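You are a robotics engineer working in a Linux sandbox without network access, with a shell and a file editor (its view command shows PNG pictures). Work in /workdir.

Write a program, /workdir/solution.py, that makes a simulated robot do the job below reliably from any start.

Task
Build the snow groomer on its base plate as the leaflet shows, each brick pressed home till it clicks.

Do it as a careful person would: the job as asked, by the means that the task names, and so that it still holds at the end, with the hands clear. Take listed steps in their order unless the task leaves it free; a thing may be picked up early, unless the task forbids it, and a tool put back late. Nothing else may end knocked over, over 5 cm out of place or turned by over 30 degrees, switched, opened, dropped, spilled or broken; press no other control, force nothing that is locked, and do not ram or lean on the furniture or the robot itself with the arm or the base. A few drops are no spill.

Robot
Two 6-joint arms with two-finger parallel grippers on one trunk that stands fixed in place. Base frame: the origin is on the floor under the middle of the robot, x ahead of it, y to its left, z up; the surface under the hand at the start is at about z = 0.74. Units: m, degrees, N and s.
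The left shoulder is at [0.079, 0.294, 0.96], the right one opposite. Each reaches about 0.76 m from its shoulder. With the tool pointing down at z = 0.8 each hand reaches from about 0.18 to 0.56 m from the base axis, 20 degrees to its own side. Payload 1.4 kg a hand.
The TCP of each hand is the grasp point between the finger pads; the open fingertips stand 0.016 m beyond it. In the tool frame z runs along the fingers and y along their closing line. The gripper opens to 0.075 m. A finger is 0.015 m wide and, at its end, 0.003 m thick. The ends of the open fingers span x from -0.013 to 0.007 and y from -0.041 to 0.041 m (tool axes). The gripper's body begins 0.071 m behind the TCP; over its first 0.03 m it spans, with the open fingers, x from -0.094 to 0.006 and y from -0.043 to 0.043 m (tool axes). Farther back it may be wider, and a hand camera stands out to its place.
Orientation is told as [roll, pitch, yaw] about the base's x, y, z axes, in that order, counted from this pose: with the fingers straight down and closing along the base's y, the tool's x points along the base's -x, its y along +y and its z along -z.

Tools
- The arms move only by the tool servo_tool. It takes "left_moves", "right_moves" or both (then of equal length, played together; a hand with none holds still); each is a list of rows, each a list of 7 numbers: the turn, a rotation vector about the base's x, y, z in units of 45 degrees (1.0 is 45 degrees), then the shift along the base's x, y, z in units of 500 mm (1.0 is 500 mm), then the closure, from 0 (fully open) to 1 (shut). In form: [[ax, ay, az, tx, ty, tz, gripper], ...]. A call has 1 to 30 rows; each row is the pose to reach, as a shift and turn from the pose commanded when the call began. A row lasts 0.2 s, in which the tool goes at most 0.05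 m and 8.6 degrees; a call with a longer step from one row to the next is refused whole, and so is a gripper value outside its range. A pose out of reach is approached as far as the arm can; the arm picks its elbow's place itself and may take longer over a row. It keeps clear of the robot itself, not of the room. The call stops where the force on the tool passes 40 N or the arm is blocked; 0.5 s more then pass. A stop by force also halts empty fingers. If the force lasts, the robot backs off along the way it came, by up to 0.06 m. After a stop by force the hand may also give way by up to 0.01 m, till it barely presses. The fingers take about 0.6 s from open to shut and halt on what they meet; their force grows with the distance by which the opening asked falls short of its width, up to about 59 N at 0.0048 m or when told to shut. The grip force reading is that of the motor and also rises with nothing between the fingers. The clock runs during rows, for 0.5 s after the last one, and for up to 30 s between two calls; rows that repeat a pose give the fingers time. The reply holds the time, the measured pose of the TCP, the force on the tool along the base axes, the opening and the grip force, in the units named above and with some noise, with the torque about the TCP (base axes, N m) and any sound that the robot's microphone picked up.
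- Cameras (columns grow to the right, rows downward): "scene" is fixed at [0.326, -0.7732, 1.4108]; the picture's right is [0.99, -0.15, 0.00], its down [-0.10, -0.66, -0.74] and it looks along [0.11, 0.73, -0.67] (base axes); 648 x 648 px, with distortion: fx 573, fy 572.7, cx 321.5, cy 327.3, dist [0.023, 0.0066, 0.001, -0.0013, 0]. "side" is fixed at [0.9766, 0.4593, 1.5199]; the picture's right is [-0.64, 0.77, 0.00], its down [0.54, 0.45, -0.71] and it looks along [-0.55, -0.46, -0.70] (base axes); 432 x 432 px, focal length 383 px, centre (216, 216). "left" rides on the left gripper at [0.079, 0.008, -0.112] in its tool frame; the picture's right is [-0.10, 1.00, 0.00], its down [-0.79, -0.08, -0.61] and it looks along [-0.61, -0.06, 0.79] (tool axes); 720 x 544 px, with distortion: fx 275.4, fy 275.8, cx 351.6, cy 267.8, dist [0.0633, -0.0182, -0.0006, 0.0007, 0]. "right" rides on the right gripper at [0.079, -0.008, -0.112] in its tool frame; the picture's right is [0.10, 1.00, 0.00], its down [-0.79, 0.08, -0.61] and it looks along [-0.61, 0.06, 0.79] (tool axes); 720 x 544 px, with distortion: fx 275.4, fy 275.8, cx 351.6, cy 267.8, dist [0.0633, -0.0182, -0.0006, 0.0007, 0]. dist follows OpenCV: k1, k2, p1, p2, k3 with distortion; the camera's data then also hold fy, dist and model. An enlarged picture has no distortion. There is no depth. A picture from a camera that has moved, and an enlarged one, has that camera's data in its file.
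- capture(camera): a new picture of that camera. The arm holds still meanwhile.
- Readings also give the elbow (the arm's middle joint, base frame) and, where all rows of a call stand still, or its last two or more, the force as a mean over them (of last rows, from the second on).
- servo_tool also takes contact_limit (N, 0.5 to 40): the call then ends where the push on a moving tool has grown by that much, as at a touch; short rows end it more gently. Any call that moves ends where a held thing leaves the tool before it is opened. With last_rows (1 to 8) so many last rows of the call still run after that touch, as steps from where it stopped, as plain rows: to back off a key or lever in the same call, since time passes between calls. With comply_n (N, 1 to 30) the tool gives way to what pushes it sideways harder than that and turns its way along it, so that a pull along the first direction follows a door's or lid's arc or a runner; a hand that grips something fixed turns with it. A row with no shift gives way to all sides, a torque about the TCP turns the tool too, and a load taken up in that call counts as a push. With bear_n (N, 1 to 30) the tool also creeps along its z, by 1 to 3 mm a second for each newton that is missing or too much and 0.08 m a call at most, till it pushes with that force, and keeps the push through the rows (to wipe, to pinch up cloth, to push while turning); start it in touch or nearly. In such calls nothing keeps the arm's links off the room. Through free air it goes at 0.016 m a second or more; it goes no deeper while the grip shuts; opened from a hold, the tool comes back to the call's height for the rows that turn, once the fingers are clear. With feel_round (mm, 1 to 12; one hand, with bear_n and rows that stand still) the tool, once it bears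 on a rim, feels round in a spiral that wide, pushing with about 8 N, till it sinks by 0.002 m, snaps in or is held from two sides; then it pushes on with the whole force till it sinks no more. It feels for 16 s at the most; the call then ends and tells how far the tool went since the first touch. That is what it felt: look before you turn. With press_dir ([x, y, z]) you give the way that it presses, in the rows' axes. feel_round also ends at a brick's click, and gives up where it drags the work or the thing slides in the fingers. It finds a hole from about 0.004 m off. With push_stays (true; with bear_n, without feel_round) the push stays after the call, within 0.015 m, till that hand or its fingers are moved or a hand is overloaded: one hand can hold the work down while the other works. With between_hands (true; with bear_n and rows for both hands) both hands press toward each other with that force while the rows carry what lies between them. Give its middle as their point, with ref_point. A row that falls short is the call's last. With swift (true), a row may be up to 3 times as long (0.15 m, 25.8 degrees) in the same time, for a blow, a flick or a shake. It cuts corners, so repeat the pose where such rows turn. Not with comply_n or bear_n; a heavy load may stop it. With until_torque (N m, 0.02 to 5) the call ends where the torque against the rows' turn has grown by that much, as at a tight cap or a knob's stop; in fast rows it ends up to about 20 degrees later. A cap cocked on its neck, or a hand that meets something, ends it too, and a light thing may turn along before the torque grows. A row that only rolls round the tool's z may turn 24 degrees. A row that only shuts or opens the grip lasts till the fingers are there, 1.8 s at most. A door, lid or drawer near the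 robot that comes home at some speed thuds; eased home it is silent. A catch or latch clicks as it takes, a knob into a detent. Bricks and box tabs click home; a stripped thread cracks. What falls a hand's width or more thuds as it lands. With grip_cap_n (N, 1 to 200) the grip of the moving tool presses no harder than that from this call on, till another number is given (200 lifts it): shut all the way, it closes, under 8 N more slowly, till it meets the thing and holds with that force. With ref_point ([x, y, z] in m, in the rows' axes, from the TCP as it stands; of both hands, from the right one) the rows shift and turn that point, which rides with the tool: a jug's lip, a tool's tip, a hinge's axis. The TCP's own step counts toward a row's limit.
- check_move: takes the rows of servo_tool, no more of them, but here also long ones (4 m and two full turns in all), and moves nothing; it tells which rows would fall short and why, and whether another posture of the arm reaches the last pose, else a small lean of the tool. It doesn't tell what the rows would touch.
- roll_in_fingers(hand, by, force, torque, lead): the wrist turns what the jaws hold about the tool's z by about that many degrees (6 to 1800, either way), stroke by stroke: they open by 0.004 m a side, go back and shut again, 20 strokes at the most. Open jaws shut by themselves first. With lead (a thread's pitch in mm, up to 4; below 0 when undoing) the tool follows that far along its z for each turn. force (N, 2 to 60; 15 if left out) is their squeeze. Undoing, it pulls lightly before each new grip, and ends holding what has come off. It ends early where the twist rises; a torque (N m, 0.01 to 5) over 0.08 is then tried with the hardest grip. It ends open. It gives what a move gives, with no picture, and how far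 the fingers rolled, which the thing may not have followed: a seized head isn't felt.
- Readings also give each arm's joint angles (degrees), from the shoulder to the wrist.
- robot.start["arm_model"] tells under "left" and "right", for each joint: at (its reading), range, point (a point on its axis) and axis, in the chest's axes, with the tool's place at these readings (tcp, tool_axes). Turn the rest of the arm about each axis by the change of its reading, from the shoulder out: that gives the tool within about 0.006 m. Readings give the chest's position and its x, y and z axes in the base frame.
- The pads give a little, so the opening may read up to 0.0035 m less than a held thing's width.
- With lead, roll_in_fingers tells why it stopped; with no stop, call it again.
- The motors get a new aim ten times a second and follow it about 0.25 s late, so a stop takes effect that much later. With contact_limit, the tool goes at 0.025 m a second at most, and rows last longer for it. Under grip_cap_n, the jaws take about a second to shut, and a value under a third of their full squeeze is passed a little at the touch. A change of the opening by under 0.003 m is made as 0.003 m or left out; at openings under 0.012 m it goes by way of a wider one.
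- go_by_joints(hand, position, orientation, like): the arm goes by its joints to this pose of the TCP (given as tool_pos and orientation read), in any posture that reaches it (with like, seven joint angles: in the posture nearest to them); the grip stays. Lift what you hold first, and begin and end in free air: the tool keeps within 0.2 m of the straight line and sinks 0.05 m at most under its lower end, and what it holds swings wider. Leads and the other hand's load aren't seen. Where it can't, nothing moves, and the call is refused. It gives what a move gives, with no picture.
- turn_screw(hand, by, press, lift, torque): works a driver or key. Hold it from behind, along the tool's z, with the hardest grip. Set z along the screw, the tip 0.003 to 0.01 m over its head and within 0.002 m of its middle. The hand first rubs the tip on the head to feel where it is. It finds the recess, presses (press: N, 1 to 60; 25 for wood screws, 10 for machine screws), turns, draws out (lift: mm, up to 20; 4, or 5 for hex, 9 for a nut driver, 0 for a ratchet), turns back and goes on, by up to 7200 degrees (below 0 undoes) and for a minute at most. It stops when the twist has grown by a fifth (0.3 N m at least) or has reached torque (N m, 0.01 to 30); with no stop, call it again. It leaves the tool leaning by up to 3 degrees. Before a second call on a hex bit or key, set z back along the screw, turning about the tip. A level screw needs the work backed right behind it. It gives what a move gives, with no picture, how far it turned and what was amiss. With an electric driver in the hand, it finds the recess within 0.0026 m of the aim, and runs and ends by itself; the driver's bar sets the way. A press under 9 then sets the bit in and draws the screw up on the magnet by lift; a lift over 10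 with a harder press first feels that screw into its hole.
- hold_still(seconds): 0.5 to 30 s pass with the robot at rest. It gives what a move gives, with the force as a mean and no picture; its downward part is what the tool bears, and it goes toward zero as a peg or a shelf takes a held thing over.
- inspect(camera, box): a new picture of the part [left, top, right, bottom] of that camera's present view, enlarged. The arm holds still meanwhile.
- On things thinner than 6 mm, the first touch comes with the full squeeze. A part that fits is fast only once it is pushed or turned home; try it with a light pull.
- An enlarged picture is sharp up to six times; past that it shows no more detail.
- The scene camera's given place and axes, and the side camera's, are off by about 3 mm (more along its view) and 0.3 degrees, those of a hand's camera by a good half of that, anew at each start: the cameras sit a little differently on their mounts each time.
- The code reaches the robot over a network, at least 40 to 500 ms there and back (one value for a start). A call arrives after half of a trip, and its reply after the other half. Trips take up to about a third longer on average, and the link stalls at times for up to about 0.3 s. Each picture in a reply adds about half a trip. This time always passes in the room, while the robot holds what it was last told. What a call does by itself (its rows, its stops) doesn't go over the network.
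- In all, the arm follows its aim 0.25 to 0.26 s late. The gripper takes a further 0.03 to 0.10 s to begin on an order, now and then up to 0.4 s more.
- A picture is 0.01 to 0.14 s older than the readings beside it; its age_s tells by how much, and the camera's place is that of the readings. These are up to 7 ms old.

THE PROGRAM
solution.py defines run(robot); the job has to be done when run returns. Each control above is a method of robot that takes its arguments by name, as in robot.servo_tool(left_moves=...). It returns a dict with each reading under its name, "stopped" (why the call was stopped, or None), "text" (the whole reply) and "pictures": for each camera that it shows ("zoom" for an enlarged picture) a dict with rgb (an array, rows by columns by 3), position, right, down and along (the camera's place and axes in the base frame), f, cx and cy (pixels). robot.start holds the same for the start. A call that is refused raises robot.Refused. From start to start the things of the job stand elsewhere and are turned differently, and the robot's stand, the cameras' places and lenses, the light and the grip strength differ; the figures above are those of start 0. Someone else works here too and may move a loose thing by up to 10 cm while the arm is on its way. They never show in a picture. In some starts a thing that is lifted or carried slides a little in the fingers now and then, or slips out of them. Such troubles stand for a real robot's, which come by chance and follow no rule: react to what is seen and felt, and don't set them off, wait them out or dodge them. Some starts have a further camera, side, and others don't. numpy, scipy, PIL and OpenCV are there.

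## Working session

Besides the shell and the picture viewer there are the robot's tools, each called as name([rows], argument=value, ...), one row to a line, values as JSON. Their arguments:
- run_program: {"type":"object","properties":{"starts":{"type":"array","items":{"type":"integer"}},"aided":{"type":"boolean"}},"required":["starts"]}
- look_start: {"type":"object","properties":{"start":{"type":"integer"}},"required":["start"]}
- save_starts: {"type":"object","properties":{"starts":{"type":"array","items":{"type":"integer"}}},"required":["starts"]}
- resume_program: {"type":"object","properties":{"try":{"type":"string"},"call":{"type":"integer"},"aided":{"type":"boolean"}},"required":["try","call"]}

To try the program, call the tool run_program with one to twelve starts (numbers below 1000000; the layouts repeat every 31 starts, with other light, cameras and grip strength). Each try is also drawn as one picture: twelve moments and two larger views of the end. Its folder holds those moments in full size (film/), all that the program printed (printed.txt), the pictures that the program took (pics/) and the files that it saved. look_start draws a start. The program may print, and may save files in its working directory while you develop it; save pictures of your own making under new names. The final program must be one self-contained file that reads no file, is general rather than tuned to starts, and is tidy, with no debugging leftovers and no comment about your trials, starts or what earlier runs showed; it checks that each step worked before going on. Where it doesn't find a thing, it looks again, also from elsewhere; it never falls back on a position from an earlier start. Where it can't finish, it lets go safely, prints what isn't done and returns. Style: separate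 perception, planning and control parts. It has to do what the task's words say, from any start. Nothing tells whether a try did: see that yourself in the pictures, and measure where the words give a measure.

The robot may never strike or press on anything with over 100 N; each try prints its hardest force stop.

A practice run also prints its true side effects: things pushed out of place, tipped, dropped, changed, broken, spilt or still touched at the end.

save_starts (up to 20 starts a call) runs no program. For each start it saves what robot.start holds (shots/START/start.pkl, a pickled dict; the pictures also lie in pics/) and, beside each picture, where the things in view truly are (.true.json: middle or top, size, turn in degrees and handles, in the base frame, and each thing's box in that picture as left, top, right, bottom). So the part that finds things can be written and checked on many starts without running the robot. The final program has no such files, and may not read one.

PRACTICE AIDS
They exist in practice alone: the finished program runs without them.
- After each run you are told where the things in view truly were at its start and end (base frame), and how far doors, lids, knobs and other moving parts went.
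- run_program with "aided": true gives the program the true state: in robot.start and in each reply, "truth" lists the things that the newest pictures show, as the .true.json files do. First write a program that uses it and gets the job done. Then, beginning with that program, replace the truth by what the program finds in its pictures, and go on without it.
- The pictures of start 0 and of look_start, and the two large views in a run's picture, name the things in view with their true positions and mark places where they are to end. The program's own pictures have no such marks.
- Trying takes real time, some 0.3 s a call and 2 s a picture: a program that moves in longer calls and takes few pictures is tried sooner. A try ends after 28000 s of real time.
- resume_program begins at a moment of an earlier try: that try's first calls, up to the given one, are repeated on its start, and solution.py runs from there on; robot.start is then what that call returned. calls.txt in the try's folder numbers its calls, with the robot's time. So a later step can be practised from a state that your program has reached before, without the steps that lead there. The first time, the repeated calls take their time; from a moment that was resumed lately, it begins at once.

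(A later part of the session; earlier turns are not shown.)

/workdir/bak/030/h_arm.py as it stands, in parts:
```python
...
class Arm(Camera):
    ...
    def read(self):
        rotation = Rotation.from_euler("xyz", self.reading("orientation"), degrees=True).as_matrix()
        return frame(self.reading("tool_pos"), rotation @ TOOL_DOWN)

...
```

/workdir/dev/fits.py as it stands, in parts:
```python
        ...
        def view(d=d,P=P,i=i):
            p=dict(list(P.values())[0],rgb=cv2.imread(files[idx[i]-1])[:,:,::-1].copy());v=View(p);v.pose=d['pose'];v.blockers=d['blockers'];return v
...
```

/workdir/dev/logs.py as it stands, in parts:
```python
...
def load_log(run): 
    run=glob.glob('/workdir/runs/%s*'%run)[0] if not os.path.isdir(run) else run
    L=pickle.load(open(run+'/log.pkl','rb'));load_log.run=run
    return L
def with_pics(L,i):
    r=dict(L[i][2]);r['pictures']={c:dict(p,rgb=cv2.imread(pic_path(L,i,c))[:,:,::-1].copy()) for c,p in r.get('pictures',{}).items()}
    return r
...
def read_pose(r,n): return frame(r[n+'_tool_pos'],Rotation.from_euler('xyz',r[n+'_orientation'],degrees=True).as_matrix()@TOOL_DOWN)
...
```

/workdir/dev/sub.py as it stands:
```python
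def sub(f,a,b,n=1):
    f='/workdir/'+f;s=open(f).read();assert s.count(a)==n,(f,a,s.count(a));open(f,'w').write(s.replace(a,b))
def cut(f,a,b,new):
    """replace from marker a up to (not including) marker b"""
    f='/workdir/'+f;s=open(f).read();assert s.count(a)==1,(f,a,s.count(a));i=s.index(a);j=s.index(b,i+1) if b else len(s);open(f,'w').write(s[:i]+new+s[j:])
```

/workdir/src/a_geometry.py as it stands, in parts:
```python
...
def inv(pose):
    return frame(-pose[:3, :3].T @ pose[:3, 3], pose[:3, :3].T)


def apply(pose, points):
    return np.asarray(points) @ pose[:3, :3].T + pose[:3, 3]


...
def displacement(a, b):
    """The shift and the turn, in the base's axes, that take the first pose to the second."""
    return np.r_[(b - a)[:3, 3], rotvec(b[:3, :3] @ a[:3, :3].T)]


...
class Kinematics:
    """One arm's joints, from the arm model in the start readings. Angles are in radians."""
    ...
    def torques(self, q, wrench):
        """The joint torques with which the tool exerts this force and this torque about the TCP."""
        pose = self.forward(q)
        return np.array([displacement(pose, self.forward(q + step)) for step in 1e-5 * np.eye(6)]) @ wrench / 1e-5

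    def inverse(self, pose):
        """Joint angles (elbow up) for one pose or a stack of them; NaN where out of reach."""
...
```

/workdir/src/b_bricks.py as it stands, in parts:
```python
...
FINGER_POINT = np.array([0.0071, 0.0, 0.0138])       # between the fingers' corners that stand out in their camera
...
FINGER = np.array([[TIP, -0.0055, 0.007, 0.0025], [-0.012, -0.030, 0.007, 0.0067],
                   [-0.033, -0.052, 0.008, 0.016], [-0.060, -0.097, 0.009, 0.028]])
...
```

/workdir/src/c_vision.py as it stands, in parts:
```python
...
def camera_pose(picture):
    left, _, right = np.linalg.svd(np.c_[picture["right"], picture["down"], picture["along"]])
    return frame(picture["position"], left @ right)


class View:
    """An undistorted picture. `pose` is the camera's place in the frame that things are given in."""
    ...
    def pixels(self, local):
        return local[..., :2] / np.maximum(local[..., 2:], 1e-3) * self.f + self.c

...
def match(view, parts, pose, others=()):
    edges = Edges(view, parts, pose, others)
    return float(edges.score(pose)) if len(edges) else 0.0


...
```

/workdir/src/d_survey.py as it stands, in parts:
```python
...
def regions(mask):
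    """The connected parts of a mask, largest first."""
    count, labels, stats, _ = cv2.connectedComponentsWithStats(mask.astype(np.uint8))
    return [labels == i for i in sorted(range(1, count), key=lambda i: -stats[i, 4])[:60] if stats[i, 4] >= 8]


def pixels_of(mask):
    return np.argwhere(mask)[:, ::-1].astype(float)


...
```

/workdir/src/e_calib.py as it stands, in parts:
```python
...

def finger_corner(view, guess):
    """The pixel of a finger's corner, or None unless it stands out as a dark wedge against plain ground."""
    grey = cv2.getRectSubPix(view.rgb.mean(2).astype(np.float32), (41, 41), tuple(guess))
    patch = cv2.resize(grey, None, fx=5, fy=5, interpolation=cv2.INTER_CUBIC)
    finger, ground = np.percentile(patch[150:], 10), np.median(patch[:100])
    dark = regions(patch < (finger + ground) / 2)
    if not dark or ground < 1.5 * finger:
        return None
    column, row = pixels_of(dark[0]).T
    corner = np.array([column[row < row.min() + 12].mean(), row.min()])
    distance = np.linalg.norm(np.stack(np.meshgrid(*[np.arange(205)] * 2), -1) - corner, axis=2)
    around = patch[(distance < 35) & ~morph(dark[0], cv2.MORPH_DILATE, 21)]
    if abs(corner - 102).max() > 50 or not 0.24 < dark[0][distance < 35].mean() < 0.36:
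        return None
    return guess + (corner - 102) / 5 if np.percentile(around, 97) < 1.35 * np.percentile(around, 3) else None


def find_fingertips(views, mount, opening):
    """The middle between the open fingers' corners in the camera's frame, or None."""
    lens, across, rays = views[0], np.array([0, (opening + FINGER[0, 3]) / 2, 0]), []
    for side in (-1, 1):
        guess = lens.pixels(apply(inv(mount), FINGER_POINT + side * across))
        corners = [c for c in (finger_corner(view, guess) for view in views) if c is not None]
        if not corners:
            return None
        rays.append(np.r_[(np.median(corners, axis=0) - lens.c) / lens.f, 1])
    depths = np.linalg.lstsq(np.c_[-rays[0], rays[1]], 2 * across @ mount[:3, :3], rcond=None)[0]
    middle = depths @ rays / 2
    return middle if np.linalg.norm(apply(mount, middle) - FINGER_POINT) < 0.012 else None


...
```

View /tmp/m.png

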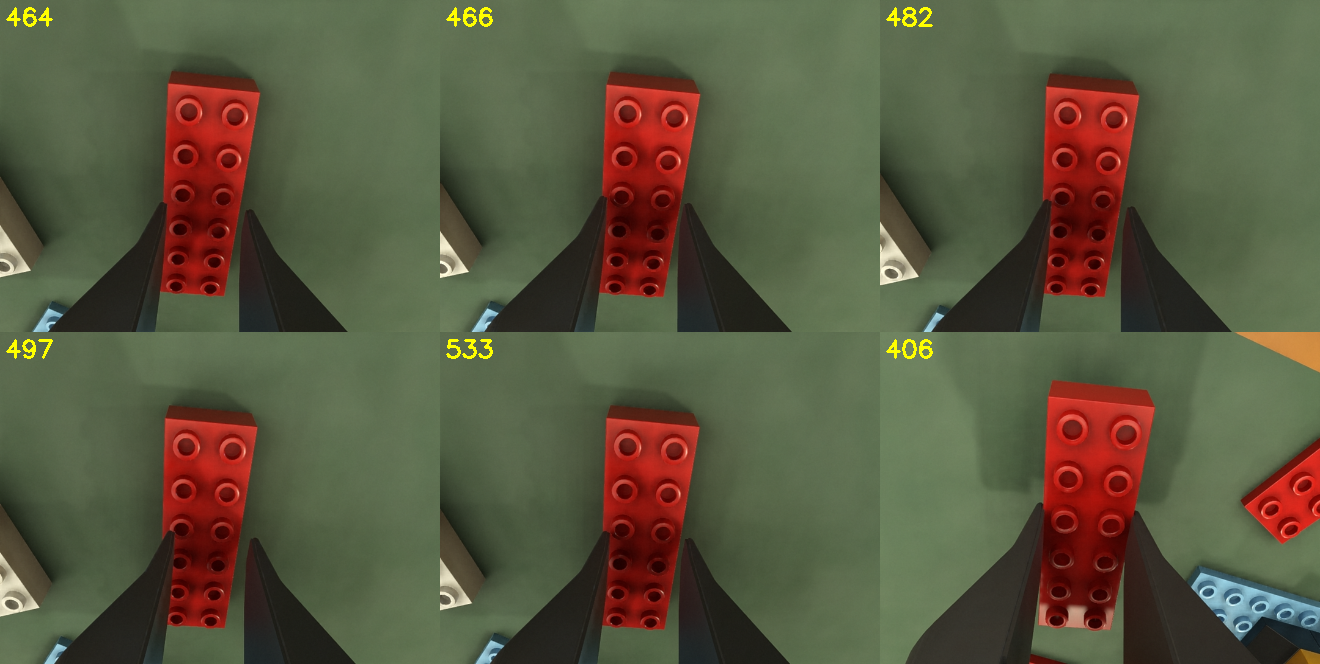

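```bash
cd /workdir; cat dev/load.py; grep -h "^\[[0-9]*\] CAL" runs/03[01]_*/trace.txt runs/02[6-9]_*/trace.txt | sed 's/.*\] \[\([-0-9.]*\), \([-0-9.]*\), \([-0-9.]*\),.*tips \([A-Za-z]*\).*/\3 \4/' | sort -n | tr '\n' ';'
cat > /tmp/a.py <<'E'
exec(open('/workdir/dev/load.py').read()); import pickle; exec(open('/workdir/dev/logs.py').read())
L=load_log('031_start146')
for name in ('right','left'):
    k=Kinematics(L[0][2]['arm_model'][name],np.array(L[0][2]['chest position']))
    v0=View(with_pics(L,0)['pictures'][name]); mount=inv(read_pose(L[0][2],name))@v0.told
    views=[View(with_pics(L,i)['pictures'][name]) for i in range(1,50) if L[i][0]=='capture' and L[i][1]['camera']==name]
    op=[L[i][2].get(name+'_opening') for i in range(1,50) if name+'_opening' in L[i][2]]
    print(name,len(views),min(op),max(op))
    across=np.array([0,(0.075+FINGER[0,3])/2,0]);ims=[]
    for side in(-1,1):
        guess=views[0].pixels(apply(inv(mount),FINGER_POINT+side*across))
        cs=[finger_corner(v,guess) for v in views]
        print(guess.round(1),[None if c is None else tuple((c-guess).round(1).tolist()) for c in cs])
        row=[]
        for v,c in zip(views[:7],cs):
            p=cv2.resize(cv2.getRectSubPix(v.rgb,(41,41),tuple(guess)),None,fx=4,fy=4,interpolation=cv2.INTER_CUBIC)
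            if c is not None: cv2.circle(p,tuple(int(x) for x in (c-guess)*4+82),2,(255,0,0),-1)
            row.append(p)
        ims.append(np.hstack(row))
    cv2.imwrite('/tmp/%s.png'%name,np.vstack(ims)[:,:,::-1])
E
python /tmp/a.py
```

```text
import glob as _g
for _f in sorted(_g.glob('/workdir/src/*.py'))+['/workdir/dev/tools.py']:
    exec(compile(open(_f).read(),_f,'exec'))
np.set_printoptions(suppress=True,linewidth=200)
-6.1 True;-4.5 True;-4.4 True;-4.1 True;-3.5 True;-3.4 True;-2.7 True;-2.5 True;-2.0 False;-1.9 True;-1.7 False;-1.6 True;-1.3 True;-1.2 True;-1.1 True;-1.1 True;-1.0 True;-1.0 True;-1.0 True;-1.0 True;-0.9 True;-0.9 True;-0.9 True;-0.9 True;-0.9 True;-0.8 True;-0.6 True;-0.5 True;-0.4 True;-0.4 True;-0.4 True;-0.4 True;-0.3 False;-0.3 True;-0.3 True;-0.0 True;-0.0 True;0.1 True;0.2 False;0.4 True;0.4 True;0.5 True;0.6 True;0.7 True;0.7 True;0.7 True;0.7 True;0.7 True;0.8 True;0.9 True;1.1 True;1.2 True;1.2 True;1.3 True;1.3 True;1.3 True;1.3 True;1.3 True;1.4 True;1.4 True;1.6 True;1.6 True;1.9 True;2.0 True;2.9 True;3.0 True;3.9 True;3.9 True;4.0 True;4.5 True;right 7 0.075 0.075
[278. 223.] [(0.4, -1.2), (0.5, -1.2), (0.6, -1.2), None, None, (0.4, -1.2), (0.4, -1.2)]
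[426.1 235.7] [None, None, None, None, None, (-5.6, -1.2), (0.7, -1.4)]
left 7 0.075 0.075
[278.4 236.1] [None, None, (-0.4, -1.6), (-0.2, -1.8), (-0.2, -1.8), (-0.3, -1.6), None]
[424.9 223.5] [(-1.2, -1.6), (-1.4, -1.6), None, (-1.2, -1.6), (-0.9, -1.6), (-1.2, -1.4), (-1.2, -1.6)]
```

View /tmp/right.png

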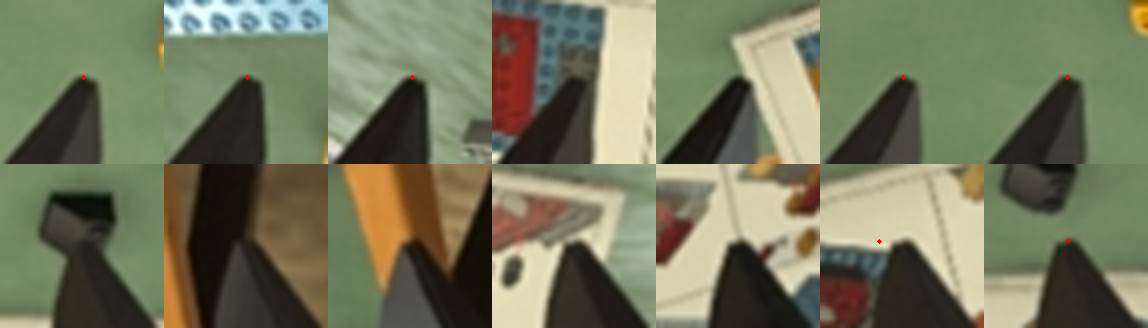

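```bash
cd /workdir; cat > /tmp/a.py <<'E'
exec(open('/workdir/dev/load.py').read()); import pickle; exec(open('/workdir/dev/logs.py').read())
out=[]
for run in sorted(glob.glob('/workdir/runs/02[4-9]_*')+glob.glob('/workdir/runs/03*_*')):
    if not os.path.exists(run+'/log.pkl') or not os.path.isdir(run+'/pics'): continue
    L=load_log(run)
    files=sorted((f for f in glob.glob(run+'/pics/*.png') if '/000_' not in f),key=lambda f:int(os.path.basename(f).split('_')[0]))
    if len(files)<20: continue
    for name in ('right','left'):
        idx=[i for i in range(1,min(60,len(L))) if L[i][0]=='capture' and L[i][1]['camera']==name][:7]
        try: views=[View(with_pics(L,i)['pictures'][name]) for i in idx]
        except Exception as e: continue
        if not views: continue
        mount=inv(read_pose(L[0][2],name))@camera_pose(L[0][2]['pictures'][name])
        across=np.array([0,(0.075+FINGER[0,3])/2,0])
        for side in(-1,1):
            guess=views[0].pixels(apply(inv(mount),FINGER_POINT+side*across))
            cs=[finger_corner(v,guess) for v in views]
            out.append((os.path.basename(run),name,side,[None if c is None else c-guess for c in cs],np.array([cv2.getRectSubPix(v.rgb.astype(np.float32),(41,41),tuple(guess)) for v in views])))
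pickle.dump(out,open('/workdir/data/tips.pkl','wb'));print(len(out))
E
time python /tmp/a.py
```

```text
188
real	0m29.648s
user	0m31.601s
sys	0m1.117s
```

```bash
cd /workdir; cat > /tmp/a.py <<'E'
exec(open('/workdir/dev/load.py').read()); import pickle
out=pickle.load(open('/workdir/data/tips.pkl','rb'))
def corner(stack,pct):
    greys=stack.mean(3)
    patches=np.array([cv2.resize(g,None,fx=5,fy=5,interpolation=cv2.INTER_CUBIC) for g in greys])
    patch=np.percentile(patches,pct,axis=0)
    finger, ground = np.percentile(patch[150:], 10), np.median(patch[:100])
    dark = regions(patch < (finger + ground) / 2)
    column, row = pixels_of(dark[0]).T
    c = np.array([column[row < row.min() + 12].mean(), row.min()])
    distance = np.linalg.norm(np.stack(np.meshgrid(*[np.arange(205)] * 2), -1) - c, axis=2)
    return (c-102)/5, dark[0][distance < 35].mean(), patch
for pct in (50,67,80):
    d=[];ims=[];bad=[]
    for run,name,side,cs,stack in out:
        c,share,patch=corner(stack,pct)
        good=np.array([x for x in cs if x is not None])
        if len(good)>=3: d.append(c-np.median(good,0))
        if len(good)<3 or np.abs(d[-1]).max()>0.6 or not .24<share<.36:
            bad.append((run[-8:],name[0],side,len(good),c.round(1).tolist(),round(share,2)))
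            p=cv2.cvtColor(patch.clip(0,255).astype(np.uint8),cv2.COLOR_GRAY2BGR);cv2.circle(p,tuple(int(x) for x in c*5+102),3,(0,0,255),-1);ims.append(cv2.resize(p,(100,100)))
    d=np.array(d);print(pct,len(d),d.mean(0).round(2),d.std(0).round(2),np.abs(d).max(0),len(bad))
    if pct==67:
        while len(ims)%12: ims.append(0*ims[0])
        cv2.imwrite('/tmp/m.png',np.vstack([np.hstack(ims[i:i+12]) for i in range(0,len(ims),12)]))
E
time python /tmp/a.py
```

```text
50 157 [ 0.03 -0.02] [0.31 0.14] [3.71271531 0.8       ] 32
67 157 [ 0.01 -0.01] [0.1  0.18] [0.54666787 1.6       ] 32
80 157 [ 0.02 -0.02] [0.14 0.22] [0.80508935 1.8       ] 33
real	0m3.595s
user	0m3.563s
sys	0m0.379s
```

View /tmp/m.png

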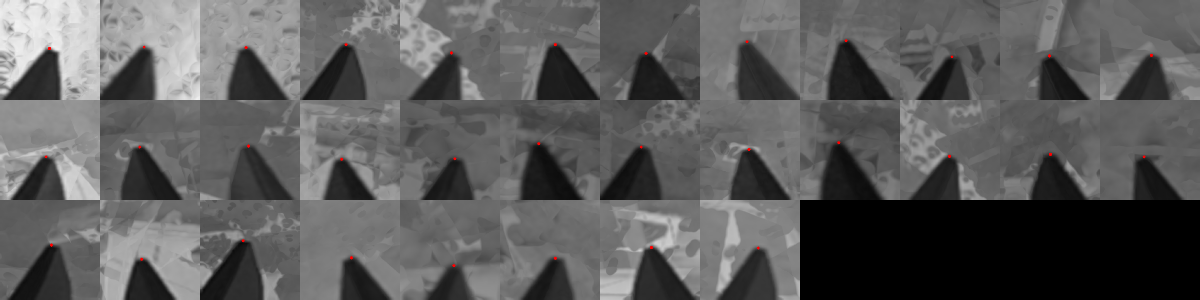

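```bash
cd /workdir; python - <<'E'
exec(open('/workdir/dev/sub.py').read())
cut('src/e_calib.py','def finger_corner(','def find_fingertips(','''def finger_corner(views, guess):
    """The pixel of a finger's corner, or None. The finger is the wedge that stays dark while the ground changes."""
    greys = [cv2.getRectSubPix(view.rgb.mean(2).astype(np.float32), (41, 41), tuple(guess)) for view in views]
    patch = np.percentile([cv2.resize(grey, None, fx=5, fy=5, interpolation=cv2.INTER_CUBIC) for grey in greys], 67, axis=0)
    finger, ground = np.percentile(patch[150:], 10), np.median(patch[:100])
    dark = regions(patch < (finger + ground) / 2)
    if not dark or ground < 1.5 * finger:
        return None
    column, row = pixels_of(dark[0]).T
    corner = np.array([column[row < row.min() + 12].mean(), row.min()])
    around = np.linalg.norm(np.stack(np.meshgrid(*[np.arange(205)] * 2), -1) - corner, axis=2) < 35
    return guess + (corner - 102) / 5 if abs(corner - 102).max() < 50 and 0.22 < dark[0][around].mean() < 0.38 else None


''')
sub('src/e_calib.py','''        guess = lens.pixels(apply(inv(mount), FINGER_POINT + side * across))
        corners = [c for c in (finger_corner(view, guess) for view in views) if c is not None]
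        if not corners:
            return None
        rays.append(np.r_[(np.median(corners, axis=0) - lens.c) / lens.f, 1])''','''        corner = finger_corner(views, lens.pixels(apply(inv(mount), FINGER_POINT + side * across)))
        if corner is None:
            return None
        rays.append(np.r_[(corner - lens.c) / lens.f, 1])''')
E
grep -n "STEP\|pop\|click\|TAMP\|short\|MISHAP\|seat" runs/031_start142/trace.txt | cut -c1-110 | awk -F: '{ $1=""; print }' | sed 's/  */ /g; s/~ {} heard: //' | grep -v "DONE short 0" | sed 's/ cost.*//' | tr '\n' '|' | cut -c1-5000
```

```text
 [50] STEP relay black 2x2 slope right 0/32| [54] MISHAP the black 2x2 slope isn't where it was| [58] STEP drag right 10/25t| [77] STEP relay grey 2x4 brick left 30/32| [95] STEP BUILD grey 2x4 brick left 0/32| [115] ~ {} heard click| [121] STEP BUILD yellow 2x4 slope right 0/64| [170] ~ {} heard click| [177] STEP BUILD black 2x2 slope right 0/32| [201] ~ {} heard click| [207] STEP relay black 2x2 slope right 40/32| [223] STEP BUILD black 2x2 slope right -10/32| [241] ~ {} heard click| [246] STEP BUILD black 2x4 brick left 10/32| [270] ~ {} heard click| [277] STEP BUILD black 2x4 brick right 10/32| [312] ~ {} heard click| [318] STEP BUILD yellow 1x2 brick right 0/32| [391] ~ {} heard click| [396] STEP BUILD yellow 1x2 brick left 20/32| [437] ~ {} heard click, pop| [439] ~ {} heard pop, click| [440] ~ {} heard pop| [445] DONE short 2 q [ 37. 66. 36. 60. 80. -26.]| [446] TAMP right [24. 32. 65.] 0/14t| [451] ~ {} heard click| [458] short 1| [459] TAMP left [21. 32. 66.] 30/14t| [471] short 1| [472] TAMP right [24. 32. 66.] 10/14t| [485] short 1| [487] seat yellow 1x2 brick False| [487] TAMP right [ 24. -32. 65.] 0/14t| [492] ~ {} heard click| [495] short 0| [495] STEP BUILD red 2x6 brick left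 0/32| [539] ~ {} heard click| [540] ~ {} heard pop, pop| [546] DONE short 2 q [ 45. 63. 42. 76. 87. -108.]| [548] TAMP right [ 7. 0. 66.] -10/14t| [557] ~ {} the force on the tool passed its limit at 43 N (the readings are from after the stop) hea| [560] short 1| [560] TAMP right [ 9. -0. 66.] -10/14t| [573] short 1| [573] TAMP right [-9. 0. 66.] -10/14t| [586] short 1| [586] TAMP right [-0. 39. 66.] 20/14t| [598] short 1| [598] TAMP right [ -0. -40. 65.] 0/14t| [609] short 1| [611] seat red 2x6 brick False| [612] TAMP left [21. 32. 66.] 30/14t| [625] short 1| [626] TAMP right [ 24. -32. 65.] 0/14t| [638] short 1| [638] TAMP right [ 25. -32. 66.] -10/14t| [650] short 1| [652] TAMP left [-32. 24. 47.] 10/14t| [664] short 1| [664] TAMP left [-32. 40. 47.] 10/14t| [676] short 1| [677] TAMP right [-24. -32. 47.] 10/14t| [689] short 1| [689] TAMP right [-32. -24. 47.] 10/14t| [701] short 1| [701] TAMP right [73. -0. 47.] -10/14t| [713] short 1| [713] TAMP right [72. 0. 47.] 10/14t| [725] short 1| [725] TAMP right [-73. 0. 47.] -10/14t| [738] short 1| [739] TAMP left [-72. 0. 47.] 10/14t| [751] short 1| [751] STEP relay red 2x6 brick right 20/25t| [773] STEP BUILD red 2x6 brick right 10/25t| [804] ~ {} heard click| [810] DONE short 1 q [36. 54. 55. 59. 89. 7.]| [810] STEP BUILD white 2x4 brick left -10/32| [828] ~ {} heard click| [835] DONE short 1 q [ 47. 61. 44. 72. 97. -105.]| [835] STEP BUILD red 2x4 plate right 10/32| [859] ~ {} heard click| [865] DONE short 1 q [32. 52. 55. 60. 88. 3.]| [865] STEP BUILD red 2x4 slope right 0/64| [886] ~ {} heard click| [892] DONE short 1 q [ 41. 56. 51. 71. 88. -79.]| [892] STEP BUILD grey round brick left 20/16| [938] DONE short 2 q [ 39. 40. 75. 42. 78. -23.]| [939] TAMP right [-24. -24. 103.] 0/0t| [949] short 2| [949] TAMP right [-24.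 -24. 104.] 10/0t| [960] short 2| [960] TAMP right [-25. -24. 104.] -10/0t| [969] short 2| [969] TAMP right [-24. -24. 104.] 10/0t| [978] short 2| [980] seat grey round brick 0.0 0.0 0.0 0.0 0.0 0.0| [980] MISHAP the grey round brick isn't in its seat| [1048] MISHAP no way on is seen| [1114] MISHAP no way on is seen|
```

```bash
cd /workdir; cat dev/pops.py; for r in runs/031_*; do echo $r $(grep -c "pop" $r/trace.txt) tamps $(grep -c TAMP $r/trace.txt) $(grep FINISH $r/trace.txt | cut -c1-50); done
```

```text
# force/torque (arm axes: out, across, up) through the calls from the click to the release; usage pops.py NNN [all]
exec(open('/workdir/dev/load.py').read()); exec(open('/workdir/dev/logs.py').read())
import sys,re
for run in sorted(glob.glob('/workdir/runs/%s_*'%sys.argv[1])):
    L=load_log(run);steps=[(int(m[1]),m[2],m[3]) for m in re.finditer(r'\[(\d+)\] STEP BUILD (.*) (left|right)',open(run+'/trace.txt').read())]
    for (a,name,h),(b,_,_) in zip(steps,steps[1:]+[(len(L),0,0)]):
        if not re.search(sys.argv[2],name): continue
        c=next((i for i in range(a,b) if 'click' in str(L[i][2].get('heard'))),None)
        if c is None: continue
        out=[]
        for i in range(c,b):
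            n,k,r=L[i]
            if n!='servo_tool' or h+'_moves' not in k: continue
            T=read_pose(r,h);base=np.array([.06,.3 if h=='left' else -.3]);e=unit(np.r_[T[:2,3]-base,0]);B=np.array([e,np.cross(UP,e),UP])
            out.append('%.0f %.0f %.0f/%s%s'%(*(B@r[h+'_contact_force']),','.join('%.0f'%x for x in 100*B@r[h+'_wrist_torque']),' '+r['heard'].upper() if 'heard' in r else ''))
            if k[h+'_moves'][-1][6]<.99: break
        print(run[-3:],c,name[:12],'j5 %.0f'%L[c][2][h+'_joint angles'][6],' > '.join(out[:6]))
runs/031_start140 3 tamps 27 [1005] FINISH built 15 home 14 t=1726 plate 509.6
runs/031_start141 4 tamps 4 [811] FINISH built 15 home 15 t=1449 plate 455.7 5
runs/031_start142 4 tamps 24 [1115] FINISH built 13 home 12 t=1872 plate 473.2
runs/031_start143 2 tamps 1 [840] FINISH built 15 home 15 t=1427 plate 497.3 -
runs/031_start144 3 tamps 3 [732] FINISH built 15 home 15 t=1283 plate 381.0 -
runs/031_start145 2 tamps 2 [618] FINISH built 15 home 15 t=1018 plate 461.9 -
runs/031_start146 1 tamps 0
runs/031_start147 8 tamps 3 [797] FINISH built 15 home 15 t=1328 plate 509.5 2
```

```bash
cd /workdir; sed -n '/^\[43[3-9]\]/p;/^\[44[0-5]\]/p;/^\[53[3-9]\]/p;/^\[54[0-6]\]/p;/^\[55[0-9]\]/p' runs/031_start142/trace.txt | cut -c1-170; grep -c . runs/031_start142/printed.txt; ls runs/031_start142; python dev/pops.py 031 . | grep POP | cut -c1-210
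```

```text
[433]    press 36 F 0.6 -1.6 34.5 T -0.2 -0.41 0.08
[434]    press 99 F 0.4 -1.8 34.5 T -0.17 -0.28 0.05
[435]    press 99 F -5.1 1.8 33.3 T -0.29 -0.26 0.02
[436]    press 99 F -4.3 2.1 33.9 T -0.2 -0.16 0.04
[437]       ~ {}  heard: click, pop
[437]    press 99 F -5.4 3.1 34.5 T -0.08 -0.5 0.01
[438]    press 99 F -5.6 2.4 35.8 T -0.38 0.32 0.04
[439]       ~ {}  heard: pop, click
[440]       ~ {}  heard: pop
[441]    ease F -5.4 3.7 7.1 T 0.0 -0.15 0.08
[445]    model 0.70 1.8 0.2 -1.4 -0.7 -0.2 1.3
[445]    DONE short 2 q [ 37.  66.  36.  60.  80. -26.]
[533]    Et -1.1 0.8 4.1 -0.3 0.7 -0.2 | off 1.55 sc 0.84 0.72 F 3.5 -3.4 1.3
[533]    rub aim 0.0 T1.2
[534]      n 3.2 -0.7 0.0 -> -1.6 -0.6 5.1 lead -1.3 1.7 0.9 F -0.2
[535]      n 3.7 0.0 -1.1 -> 0.4 -0.2 3.7 lead 0.4 1.4 1.1 F -0.3
[536]      n 1.7 0.0 -0.6 -> 0.8 0.4 3.6 lead 1.7 0.9 0.7 F 0.3
[537]    Et 0.1 0.0 4.0 0.0 -0.3 -0.2 | off 0.29 sc 0.84 0.71 F -3.6 3.9 0.3
[538]    press 18 F 0.8 -0.5 21.5 T -0.01 0.02 0.01
[539]       ~ {}  heard: click
[539]    press 30 F 0.7 -1.5 25.9 T -0.03 -0.02 -0.01
[540]       ~ {}  heard: pop, pop
[542]    ease F -4.2 2.2 5.8 T -0.06 -0.09 0.06
[546]    model 0.76 2.8 -0.1 -0.9 -0.8 0.1 0.1
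[546]    DONE short 2 q [  45.   63.   42.   76.   87. -108.]
[550]    model 0.71 -1.9 0.4 -2.2 -0.1 0.4 0.3
[554]    press 18 F 2.6 0.0 18.8 T -0.23 0.01 -0.01
[555]    press 30 F 2.4 1.0 28.5 T -0.22 -0.01 -0.01
[556]    press 36 F 0.0 0.3 31.8 T -0.09 -0.01 -0.03
[557]       ~ {} the force on the tool passed its limit at 43 N (the readings are from after the stop) heard: click
[557]    press 46 F -3.0 -1.6 11.3 T 0.0 -0.04 -0.04
[558]    ease F -4.4 -2.4 1.4 T 0.05 -0.04 0.01
7
calls.txt
cases.pkl
film
film.png
log.pkl
pics
printed.txt
solution.py
trace.txt
140 231 black 2x2 sl j5 57 -2 -1 16/-1,-21,0 CLICK > 3 -2 11/3,-10,4 > -4 -0 8/1,-15,1 POP > -3 -2 8/-5,-15,-1 > -1 -0 3/1,-13,2
140 286 black 2x2 sl j5 60 0 -1 15/-5,-22,-1 CLICK > -5 -0 8/-11,-12,-1 POP > -4 0 8/-12,-16,4 > -4 1 8/-6,-18,-1 > -4 1 6/-1,-12,1
140 365 black 2x4 br j5 71 4 0 27/-14,39,2 CLICK, POP > -1 0 34/-23,-8,-3 CLICK > -2 2 19/-13,-2,3 > -3 0 7/1,-1,6 > -6 1 5/-1,-26,6 > -3 -1 1/-3,1,0
141 374 yellow 1x2 b j5 86 1 1 34/15,10,1 CLICK > 2 1 15/19,18,0 POP > 2 -1 5/6,12,3 > -3 0 1/-7,-1,2
141 750 grey round b j5 -87 -1 2 16/-9,-15,-1 CLICK, POP > -1 1 29/-18,-22,-7 CLICK > -0 -0 13/-12,-11,2 POP > -3 1 4/-3,-4,2 > -1 0 1/0,1,2
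141 794 orange round j5 0 -3 -1 16/11,-21,3 CLICK > -4 0 8/5,-14,7 POP > -4 -0 7/2,-9,3 > -3 1 -1/0,1,3
142 437 yellow 1x2 b j5 -25 -6 -1 34/24,-44,1 CLICK, POP > -6 -2 36/-50,2,4 > -5 -0 18/1,-12,0 POP, CLICK > 2 -0 12/12,-4,11 POP > -7 -0 7/9,-12,8 > -2 -0 1/-0,-1,2
142 539 red 2x6 bric j5 -108 2 -1 26/-1,-3,-1 CLICK > -0 -1 12/-15,-5,8 POP, POP > 3 0 9/-9,-0,5 > -5 -1 6/1,-11,6 > -5 0 4/-6,-9,3
143 213 black 2x2 sl j5 -110 -0 -1 14/-4,-18,3 CLICK, POP > -1 -1 24/-4,-35,4 CLICK > -3 1 16/38,-12,1 > -2 2 8/7,-4,-2 POP > -5 1 5/4,-9,-3 > -2 0 1/-4,-5,-2
144 175 black 2x2 sl j5 -47 -1 -1 27/23,-1,0 CLICK > -1 -0 19/5,-35,7 > -4 0 11/10,-35,5 POP > -3 0 8/8,-32,4 > -4 -0 1/2,-2,0
144 351 yellow 1x2 b j5 -38 0 0 16/-19,2,2 CLICK > 1 -1 9/-5,7,5 > 3 -1 10/-9,14,2 POP > 5 1 9/-8,12,3 > -4 -0 0/3,0,2
144 682 grey round b j5 -41 -3 -1 15/-4,-14,-4 CLICK > -2 -1 7/-2,-8,-3 > 4 -1 7/1,-10,-2 POP > 3 -1 8/1,-6,-1 > -2 0 1/5,1,1
145 201 black 2x2 sl j5 -21 -0 -1 19/9,-33,-3 CLICK > 1 -0 10/7,-16,-2 POP > -5 -0 6/7,-18,-1 > -1 -0 1/-3,1,1
145 601 orange round j5 -102 -4 -0 17/-3,-37,-2 CLICK > -5 1 8/-17,-17,-7 > -5 1 6/-14,-13,-7 POP > -2 1 2/2,3,-1
146 200 black 2x2 sl j5 -62 1 -0 15/3,-13,-4 CLICK > 0 1 8/6,-7,-8 > -4 -2 6/10,-12,-2 POP > -0 -0 -0/-0,1,-4 CLICK
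147 227 black 2x2 sl j5 -71 0 1 16/-16,8,2 CLICK > -4 0 9/-14,-24,-3 > -4 1 8/-12,-20,1 POP > -4 0 8/-18,-18,6 > -1 -0 3/1,-4,2
147 319 black 2x2 sl j5 96 3 -2 35/11,30,-1 CLICK > 2 1 22/33,49,-11 POP > -2 0 9/16,19,-5 > -4 -0 6/8,6,-4 > -4 0 5/0,8,1
147 436 black 2x4 br j5 88 2 -0 28/-10,36,-12 CLICK, POP > 6 1 34/-9,42,-21 CLICK, POP > 2 -1 34/-10,9,-7 > 7 1 33/-11,52,-4 CLICK, POP > 11 2 37/-2,41,-21 CLICK, POP > 5 -0 34/-28,-7,-3 CLICK, POP, CLICK
147 721 red 2x4 slop j5 89 6 1 32/-11,93,-12 CLICK > 2 1 17/20,68,-6 POP > 1 2 7/10,46,1 > 2 1 5/-5,33,-1 > 2 0 0/-4,6,-1
```

```bash
cd /workdir; cat > /tmp/a.py <<'E'
import glob,re
for f in sorted(glob.glob('/workdir/runs/*/trace.txt')):
    txt=open(f).read()
    parts=re.split(r'(?=\[\d+\] STEP )',txt)
    for p in parts:
        m=re.match(r'\[(\d+)\] STEP BUILD (.*) (left|right)',p)
        if not m: continue
        ev=[]
        for l in p.split('\n'):
            if 'heard' in l: ev.append(l.split('heard: ')[-1].replace(', ','+').replace('click','C').replace('pop','P'))
            elif 'TAMP' in l: ev.append('t')
        s=' '.join(ev)
        if 'P' in s and ('2x6' in m[2] or 'P+P' in s or s.count('C')-s.count('P')!=1): print(f.split('/')[-2],m[1],m[2],s[:80], 'net',s.count('C')-s.count('P'))
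E
python /tmp/a.py | tail -50; cat dev/heights.py | head -20
```

```text
017_start51 335 red 2x6 brick P+C net 0
018_start32 356 red 2x6 brick P P P P P net -5
018_start34 127 black 2x2 slope C P net 0
018_start36 361 yellow 1x2 brick C+P+C+P net 0
018_start37 166 black 2x2 slope C P net 0
018_start37 210 black 2x2 slope C P net 0
018_start37 410 red 2x6 brick P net -1
018_start53 112 black 2x2 slope C P net 0
018_start53 414 white 2x4 brick C+P net 0
019_start63 347 black 2x2 slope C P t C t t t t C net 2
019_start64 95 grey 2x4 brick C+P C+P C+P C P+C+P C P net 0
019_start67 526 red 2x6 brick P C+P+C t t t C net 1
019_start67 641 white 2x4 brick P t C t t t t t t t t t t t t t t t t t t t t t t t t t t t t t t t t t t t t t  net 0
019_start68 379 red 2x6 brick C P P t C t t t t t t t t t t t P+P+thud+thud+thud t t t t t t t t t net -2
019_start69 462 yellow 2x4 slope P+P+thud+thud t t t t t t t t net -2
025_start101 513 black 2x2 slope C P C P net 0
025_start102 494 red 2x4 plate C P+P+P+C t t t t t t t t t t t t t t t t t t net -1
031_start142 495 red 2x6 brick C P+P t C t t t t t t t t t t t t t t t net 0
# z seen in light touch (missed) and just before a successful press, by shape
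import sys,glob,re,numpy as np,collections
A=collections.defaultdict(list);B=collections.defaultdict(list);H=collections.defaultdict(list)
for run in sys.argv[1:]:
  for f in sorted(glob.glob('/workdir/runs/%s*/trace.txt'%run)):
    zs=[];last=None;name=None;pre=None;first=False
    def flush():
        global zs
        if zs: A[name].append(np.median(zs))
        zs=[]
    for l in open(f):
        if 'STEP' in l:
            flush();m=re.search(r'STEP BUILD (.*) (left|right)',l);name=m and m[1];pre=None
        m=re.search(r' Et (.*) \| off (\S+).* F (\S+) (\S+) (\S+)',l)
        if m:
            z=float(m[1].split()[2]);F=float(m[5])
            if F<10: last=z
            if float(m[2])>1.0 and 1.2<F<10: zs.append(z)
        if 'press 18' in l and pre is None: pre=last
        if 'click' in l and pre is not None and name: B[name].append(pre);pre=None;last=None
```

```bash
cd /workdir; grep -l "click, click" runs/*/trace.txt | head; grep -c "pop, pop" runs/*/trace.txt | grep -v ":0"; cat > solution.py <<'E'
def run(robot):
    r = robot.capture(camera="right")
    r = robot.capture(camera="scene")
    for t in r["truth"] if isinstance(r["truth"], list) else r["truth"].items():
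        print(t)
E
```

```text
runs/016_start53/trace.txt
runs/018_start34/trace.txt
runs/018_start37/trace.txt
runs/018_start53/trace.txt
runs/019_start62/trace.txt
runs/019_start68/trace.txt:1
runs/019_start69/trace.txt:1
runs/025_start102/trace.txt:1
runs/031_start142/trace.txt:1
11:shots/N/ hold start.pkl + truth for layouts 0..30
```

resume_program(try="031_start142", call=751, aided=true)

```text
start 142: the program ran to its end; ended at 1274 s after 2 calls; force stops 17, the hardest at 47 N; side effects: none; picture: runs/032_start142/film.png
truly, at the start (base frame, m): light blue base plate middle [0.493, -0.019, 0.745], turned 177.0 degrees; yellow two-by-four sloped brick middle [0.39, -0.36, 0.752], turned -33.0 degrees; grey two-by-four brick middle [0.627, 0.279, 0.752], turned 132.0 degrees; black two-by-two sloped brick middle [0.525, -0.143, 0.752], turned 120.0 degrees; black two-by-two sloped brick middle [0.684, -0.393, 0.752], turned -175.0 degrees; black two-by-four brick middle [0.545, -0.476, 0.752], turned 136.0 degrees; black two-by-four brick middle [0.443, 0.278, 0.752], turned 166.0 degrees; red two-by-six brick middle [0.48, 0.482, 0.752], turned 28.0 degrees; yellow one-by-two brick middle [0.342, -0.077, 0.752], turned -175.0 degrees; yellow one-by-two brick middle [0.542, 0.409, 0.752], turned -14.0 degrees; red two-by-six brick middle [0.591, -0.212, 0.752], turned 96.0 degrees; white two-by-four brick middle [0.424, 0.157, 0.752], turned 90.0 degrees; red two-by-four sloped brick middle [0.409, -0.157, 0.752], turned 34.0 degrees; red two-by-four building plate middle [0.501, -0.337, 0.745], turned -138.0 degrees; orange round brick middle [0.522, 0.208, 0.752], turned 148.0 degrees; grey round brick middle [0.564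, 0.099, 0.752], turned -168.0 degrees
truly, at the end (base frame, m): light blue base plate middle [0.469, -0.034, 0.745], turned 121.0 degrees; yellow two-by-four sloped brick middle [0.51, -0.103, 0.758], turned -59.0 degrees; grey two-by-four brick middle [0.428, 0.034, 0.758], turned 31.0 degrees; black two-by-two sloped brick middle [0.458, -0.078, 0.758], turned -59.0 degrees; black two-by-two sloped brick middle [0.513, -0.045, 0.758], turned -59.0 degrees; black two-by-four brick middle [0.488, -0.004, 0.758], turned -59.0 degrees; black two-by-four brick middle [0.433, -0.037, 0.758], turned 121.0 degrees; red two-by-six brick middle [0.469, -0.034, 0.777], turned -149.0 degrees; yellow one-by-two brick middle [0.453, -0.071, 0.777], turned -149.0 degrees; yellow one-by-two brick middle [0.508, -0.039, 0.777], turned -150.0 degrees; red two-by-six brick middle [0.591, -0.212, 0.752], turned 96.0 degrees; white two-by-four brick middle [0.424, 0.157, 0.752], turned 90.0 degrees; red two-by-four sloped brick middle [0.409, -0.157, 0.752], turned 34.0 degrees; red two-by-four building plate middle [0.501, -0.337, 0.745], turned -138.0 degrees; orange round brick middle [0.522, 0.208, 0.752], turned 148.0 degrees; grey round brick middle [0.564, 0.099, 0.752], turned -168.0 degrees
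{'name': 'light blue base plate', 'centre': [0.469, -0.034, 0.745], 'size': [0.192, 0.128, 0.011], 'yaw': 121.0, 'tilt': 0, 'foot_top_z': [0.74, 0.751]}
{'name': 'yellow two-by-four sloped brick', 'centre': [0.51, -0.103, 0.758], 'size': [0.032, 0.064, 0.023], 'yaw': -59.0, 'tilt': 0, 'foot_top_z': [0.746, 0.77]}
{'name': 'grey two-by-four brick', 'centre': [0.428, 0.034, 0.758], 'size': [0.064, 0.032, 0.023], 'yaw': 31.0, 'tilt': 0, 'foot_top_z': [0.746, 0.77]}
{'name': 'black two-by-two sloped brick', 'centre': [0.458, -0.078, 0.758], 'size': [0.032, 0.032, 0.023], 'yaw': -59.0, 'tilt': 0, 'foot_top_z': [0.746, 0.77]}
{'name': 'black two-by-two sloped brick', 'centre': [0.513, -0.045, 0.758], 'size': [0.032, 0.032, 0.023], 'yaw': -59.0, 'tilt': 0, 'foot_top_z': [0.746, 0.77]}
{'name': 'black two-by-four brick', 'centre': [0.488, -0.004, 0.758], 'size': [0.064, 0.032, 0.023], 'yaw': -59.0, 'tilt': 0, 'foot_top_z': [0.746, 0.77]}
{'name': 'black two-by-four brick', 'centre': [0.433, -0.037, 0.758], 'size': [0.064, 0.032, 0.023], 'yaw': 121.0, 'tilt': 0, 'foot_top_z': [0.746, 0.77]}
{'name': 'red two-by-six brick', 'centre': [0.469, -0.034, 0.777], 'size': [0.096, 0.032, 0.023], 'yaw': -149.0, 'tilt': 0, 'foot_top_z': [0.766, 0.789]}
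{'name': 'yellow one-by-two brick', 'centre': [0.453, -0.071, 0.777], 'size': [0.032, 0.016, 0.023], 'yaw': -149.0, 'tilt': 0, 'foot_top_z': [0.766, 0.789]}
{'name': 'yellow one-by-two brick', 'centre': [0.508, -0.039, 0.777], 'size': [0.032, 0.016, 0.023], 'yaw': -150.0, 'tilt': 0, 'foot_top_z': [0.766, 0.789]}
{'name': 'red two-by-six brick', 'centre': [0.591, -0.212, 0.752], 'size': [0.096, 0.032, 0.023], 'yaw': 96.0, 'tilt': 0, 'foot_top_z': [0.74, 0.763]}
{'name': 'white two-by-four brick', 'centre': [0.424, 0.157, 0.752], 'size': [0.064, 0.032, 0.023], 'yaw': 90.0, 'tilt': 0, 'foot_top_z': [0.74, 0.763]}
{'name': 'red two-by-four sloped brick', 'centre': [0.409, -0.157, 0.752], 'size': [0.032, 0.064, 0.023], 'yaw': 34.0, 'tilt': 0, 'foot_top_z': [0.74, 0.763]}
{'name': 'red two-by-four building plate', 'centre': [0.501, -0.337, 0.745], 'size': [0.064, 0.032, 0.011], 'yaw': -138.0, 'tilt': 0, 'foot_top_z': [0.74, 0.751]}
{'name': 'orange round brick', 'centre': [0.522, 0.208, 0.752], 'size': [0.032, 0.032, 0.023], 'yaw': 148.0, 'tilt': 0, 'foot_top_z': [0.74, 0.763]}
{'name': 'grey round brick', 'centre': [0.564, 0.099, 0.752], 'size': [0.016, 0.016, 0.023], 'yaw': -168.0, 'tilt': 0, 'foot_top_z': [0.74, 0.763]}
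```

```bash
cd /workdir; cat > /tmp/a.py <<'E'
import glob,re
for run in ['016_start53','018_start34','018_start37','018_start53','019_start62','019_start68','025_start102']:
    txt=open('/workdir/runs/%s/trace.txt'%run).read()
    parts=re.split(r'(?=\[\d+\] STEP )',txt);out=[]
    for p in parts:
        m=re.match(r'\[(\d+)\] STEP BUILD (.*) (left|right)',p)
        if not m: continue
        ev=[]
        for l in p.split('\n'):
            if 'heard' in l: ev.append(l.split('heard: ')[-1].replace(', ','+').replace('click','C').replace('pop','P'))
            elif 'TAMP' in l: ev.append('t')
        out.append('%s:%s'%(''.join(w[0] if w[0].isalpha() else w for w in m[2].split()),re.sub(r'( t){3,}',' t..',' '.join(ev))))
    print(run,' | '.join(out))
E
python /tmp/a.py; sed -n '/^\[51[0-9]\]/p;/^\[52[0-9]\]/p' runs/025_start102/trace.txt | cut -c1-150 | head -24
```

```text
016_start53 g2x4b:C | y2x4s:C | b2x2s:C | b2x2s: | b2x2s:C | b2x4b: | b2x4b:C | y1x2b:C | y1x2b:C | r2x6b:C+C | r2x6b: | r2x6b: | r2x6b: | r2x6b:
018_start34 g2x4b:C | y2x4s:C | b2x2s:C P | b2x2s:C+P+C | b2x4b:C+P+C | b2x4b:C | y1x2b:C+C | y1x2b:
018_start37 g2x4b:C | y2x4s:C | b2x2s:C P | b2x2s:C P | b2x4b:C | b2x4b:C | y1x2b:C+C | y1x2b:C | r2x6b:P | r2x6b: | r2x6b: | r2x6b: | r2x6b: | r2x6b: | r2x6b: | r2x6b: | r2x6b:
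018_start53 g2x4b:C | y2x4s:C | b2x2s:C P | b2x2s:C | b2x4b:C | b2x4b:C | y1x2b:C | y1x2b:C | r2x6b:C | r2x6b:C | w2x4b:C+P | r2x4p:C+C | r2x4s:C | grb:
019_start62 g2x4b:C | y2x4s: | y2x4s:t t t C | b2x2s:C P t C | b2x2s:C | b2x4b:t C | b2x4b:C | y1x2b:C+P+C | y1x2b:C+P+C+P+C P t C | r2x6b:t C | r2x6b:C | w2x4b:P+C+C | r2x4p:t C | r2x4s:C | grb:C | orb:t C
019_start68 g2x4b:t C | y2x4s:C | b2x2s:t C | b2x2s:t C | b2x4b:C | b2x4b:C | y1x2b:C | y1x2b:C | r2x6b:C P P t C t.. P+P+thud+thud+thud t..
025_start102 g2x4b:t C | y2x4s:t C | b2x2s:C | b2x2s:C | b2x4b:C | b2x4b:C | y1x2b:C | y1x2b:C | r2x6b:C | r2x6b:C | w2x4b:C | r2x4p:C P+P+P+C t.. | r2x4s:C | grb:C P C | orb:P C t t C t..
[511]    E -0.9 0.5 6.1 0.1 0.0 0.1 | off 1.10 sc 0.84 0.77 F -5.1 -1.4 0.6
[513]    E -0.9 0.3 5.8 0.0 0.0 0.1 | off 1.03 sc 0.84 0.77 F 0.9 0.7 1.0
[515]    press 18 F -2.8 -1.0 17.2 T -0.1 -0.25 -0.03
[516]    press 30 F -2.6 0.5 30.0 T -0.05 -0.31 -0.05
[517]    E -0.9 0.2 3.5 0.2 -0.3 0.1 | off 0.92 sc 0.84 0.79 F -2.6 0.5 30.0
[518]       ~ {}  heard: click
[518]    press 9 F -4.9 -1.7 0.4 T 0.14 0.21 0.02
[519]       ~ {'bear_n': 15, 'feel_round': 8} it sank and bears again, or is held from two sides the right tool went since the first touch: [0.0012, -
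[519]    feel F 0.0 0.0 1.5 dt 14.6
[520]    model 0.80 0.1 4.6 5.6 0.6 0.1 -0.4
[520]    Ew -0.0 0.5 -1.4 4.7 -0.7 -0.2 | off 0.60 sc 0.84 0.80 F 0.0 0.0 1.5
[522]    held 0.78 -0.0 -0.3 1.5 -4.3 0.4 0.1
[522]    E -0.1 0.1 -0.0 0.4 -0.3 -0.1 | off 0.15 sc 0.78 0.78 F 0.0 0.0 1.5
[523]    press 18 F 1.7 -0.3 22.5 T 0.02 -0.03 -0.05
[524]    press 30 F -1.3 -1.7 27.2 T 0.19 -0.17 0.05
[525]    E -0.1 0.2 -0.2 0.7 -0.3 -0.1 | off 0.26 sc 0.78 0.79 F -1.3 -1.7 27.2
[526]    press 36 F 0.1 -1.3 31.6 T 0.0 -0.14 0.03
[527]       ~ {} the force on the tool passed its limit at 46 N (the readings are from after the stop)
[527]    press 46 F -0.1 0.1 14.3 T -0.09 0.14 0.05
[528]    press 2 F 0.4 0.2 0.0 T 0.07 -0.17 -0.01
```

```bash
cd /workdir; cat > /tmp/a.py <<'E'
exec(open('/workdir/dev/load.py').read()); exec(open('/workdir/dev/logs.py').read())
import sys,re,pickle
rows=[]
for run in sorted(glob.glob('/workdir/runs/031_*')+glob.glob('/workdir/runs/030_*')):
    if not os.path.exists(run+'/log.pkl'): continue
    L=load_log(run);steps=[(int(m[1]),m[2],m[3]) for m in re.finditer(r'\[(\d+)\] STEP BUILD (.*) (left|right)',open(run+'/trace.txt').read())]
    K={h:Kinematics(L[0][2]['arm_model'][h],np.array(L[0][2]['chest position'])) for h in('left','right')}
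    for (a,name,h),(b,_,_) in zip(steps,steps[1:]+[(len(L),0,0)]):
        c=next((i for i in range(a,b) if 'click' in str(L[i][2].get('heard'))),None)
        if c is None: continue
        seq=[]
        for i in range(c,b):
            n,k,r=L[i]
            if n!='servo_tool' or h+'_moves' not in k: continue
            if k[h+'_moves'][-1][6]<.99 or 'pop' in str(r.get('heard')): break
            T=read_pose(r,h);q0=np.radians(r[h+'_joint angles'])[K[h].used]
            q=K[h].inverse(T)
            tau=K[h].torques(q0,-np.r_[r[h+'_contact_force'],r[h+'_wrist_torque']])
            seq.append((q,tau,r[h+'_contact_force'][2],T,q0))
        for s,t in zip(seq,seq[1:]): rows.append((t[0]-s[0],t[1]-s[1],s[2],t[2],displacement(s[3],t[3]),run[-3:]+h[0],s[1],t[4]-s[4]))
pickle.dump(rows,open('/tmp/rows.pkl','wb'))
dq=np.array([r[0] for r in rows]);dt=np.array([r[1] for r in rows]);F0=np.array([r[2] for r in rows]);F1=np.array([r[3] for r in rows])
print(len(rows))
for j in range(6):
    k=(dt[:,j]@dq[:,j])/(dt[:,j]@dt[:,j]);print(j,'K %.0f'%(1/k),'dtau sd %.2f'%dt[:,j].std(),'dq sd %.2f deg'%np.degrees(dq[:,j].std()),'resid %.2f'%np.degrees((dq[:,j]-k*dt[:,j]).std()))
for lo,hi in((5,11),(11,20),(20,28),(28,45)):
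    m=(F0>lo)&(F0<=hi)&(F1<F0)
    print(lo,hi,m.sum(),'F',F0[m].mean().round(1),F1[m].mean().round(1),'dq',np.degrees(dq[m].mean(0)).round(2),'dtau',dt[m].mean(0).round(2),'dz %.1f'%(1e3*np.mean([r[4][2] for r,x in zip(rows,m) if x])))
E
python /tmp/a.py
```

```text
457
0 K 1063 dtau sd 0.41 dq sd 0.08 deg resid 0.08
1 K 1157 dtau sd 2.53 dq sd 0.31 deg resid 0.28
2 K 742 dtau sd 1.81 dq sd 0.47 deg resid 0.45
3 K -1415 dtau sd 0.89 dq sd 0.40 deg resid 0.40
4 K 108 dtau sd 0.41 dq sd 0.26 deg resid 0.14
5 K 906 dtau sd 0.13 dq sd 0.08 deg resid 0.08
5 11 153 F 8.8 6.0 dq [-0.   -0.   -0.09  0.07  0.01  0.01] dtau [ 0.03 -1.41 -1.03 -0.26  0.01 -0.01] dz 0.4
11 20 160 F 15.6 7.6 dq [ 0.   -0.12 -0.1   0.04  0.02 -0.  ] dtau [-0.01 -3.6  -2.13 -0.15  0.03  0.01] dz 1.4
20 28 88 F 26.1 11.7 dq [-0.01 -0.38 -0.32 -0.09  0.06 -0.02] dtau [-0.07 -6.44 -3.73 -0.25  0.08 -0.01] dz 4.5
28 45 36 F 30.1 14.2 dq [-0.   -0.59 -0.32  0.02  0.04  0.03] dtau [ 0.02 -6.78 -3.56  0.21  0.02 -0.03] dz 5.8
```

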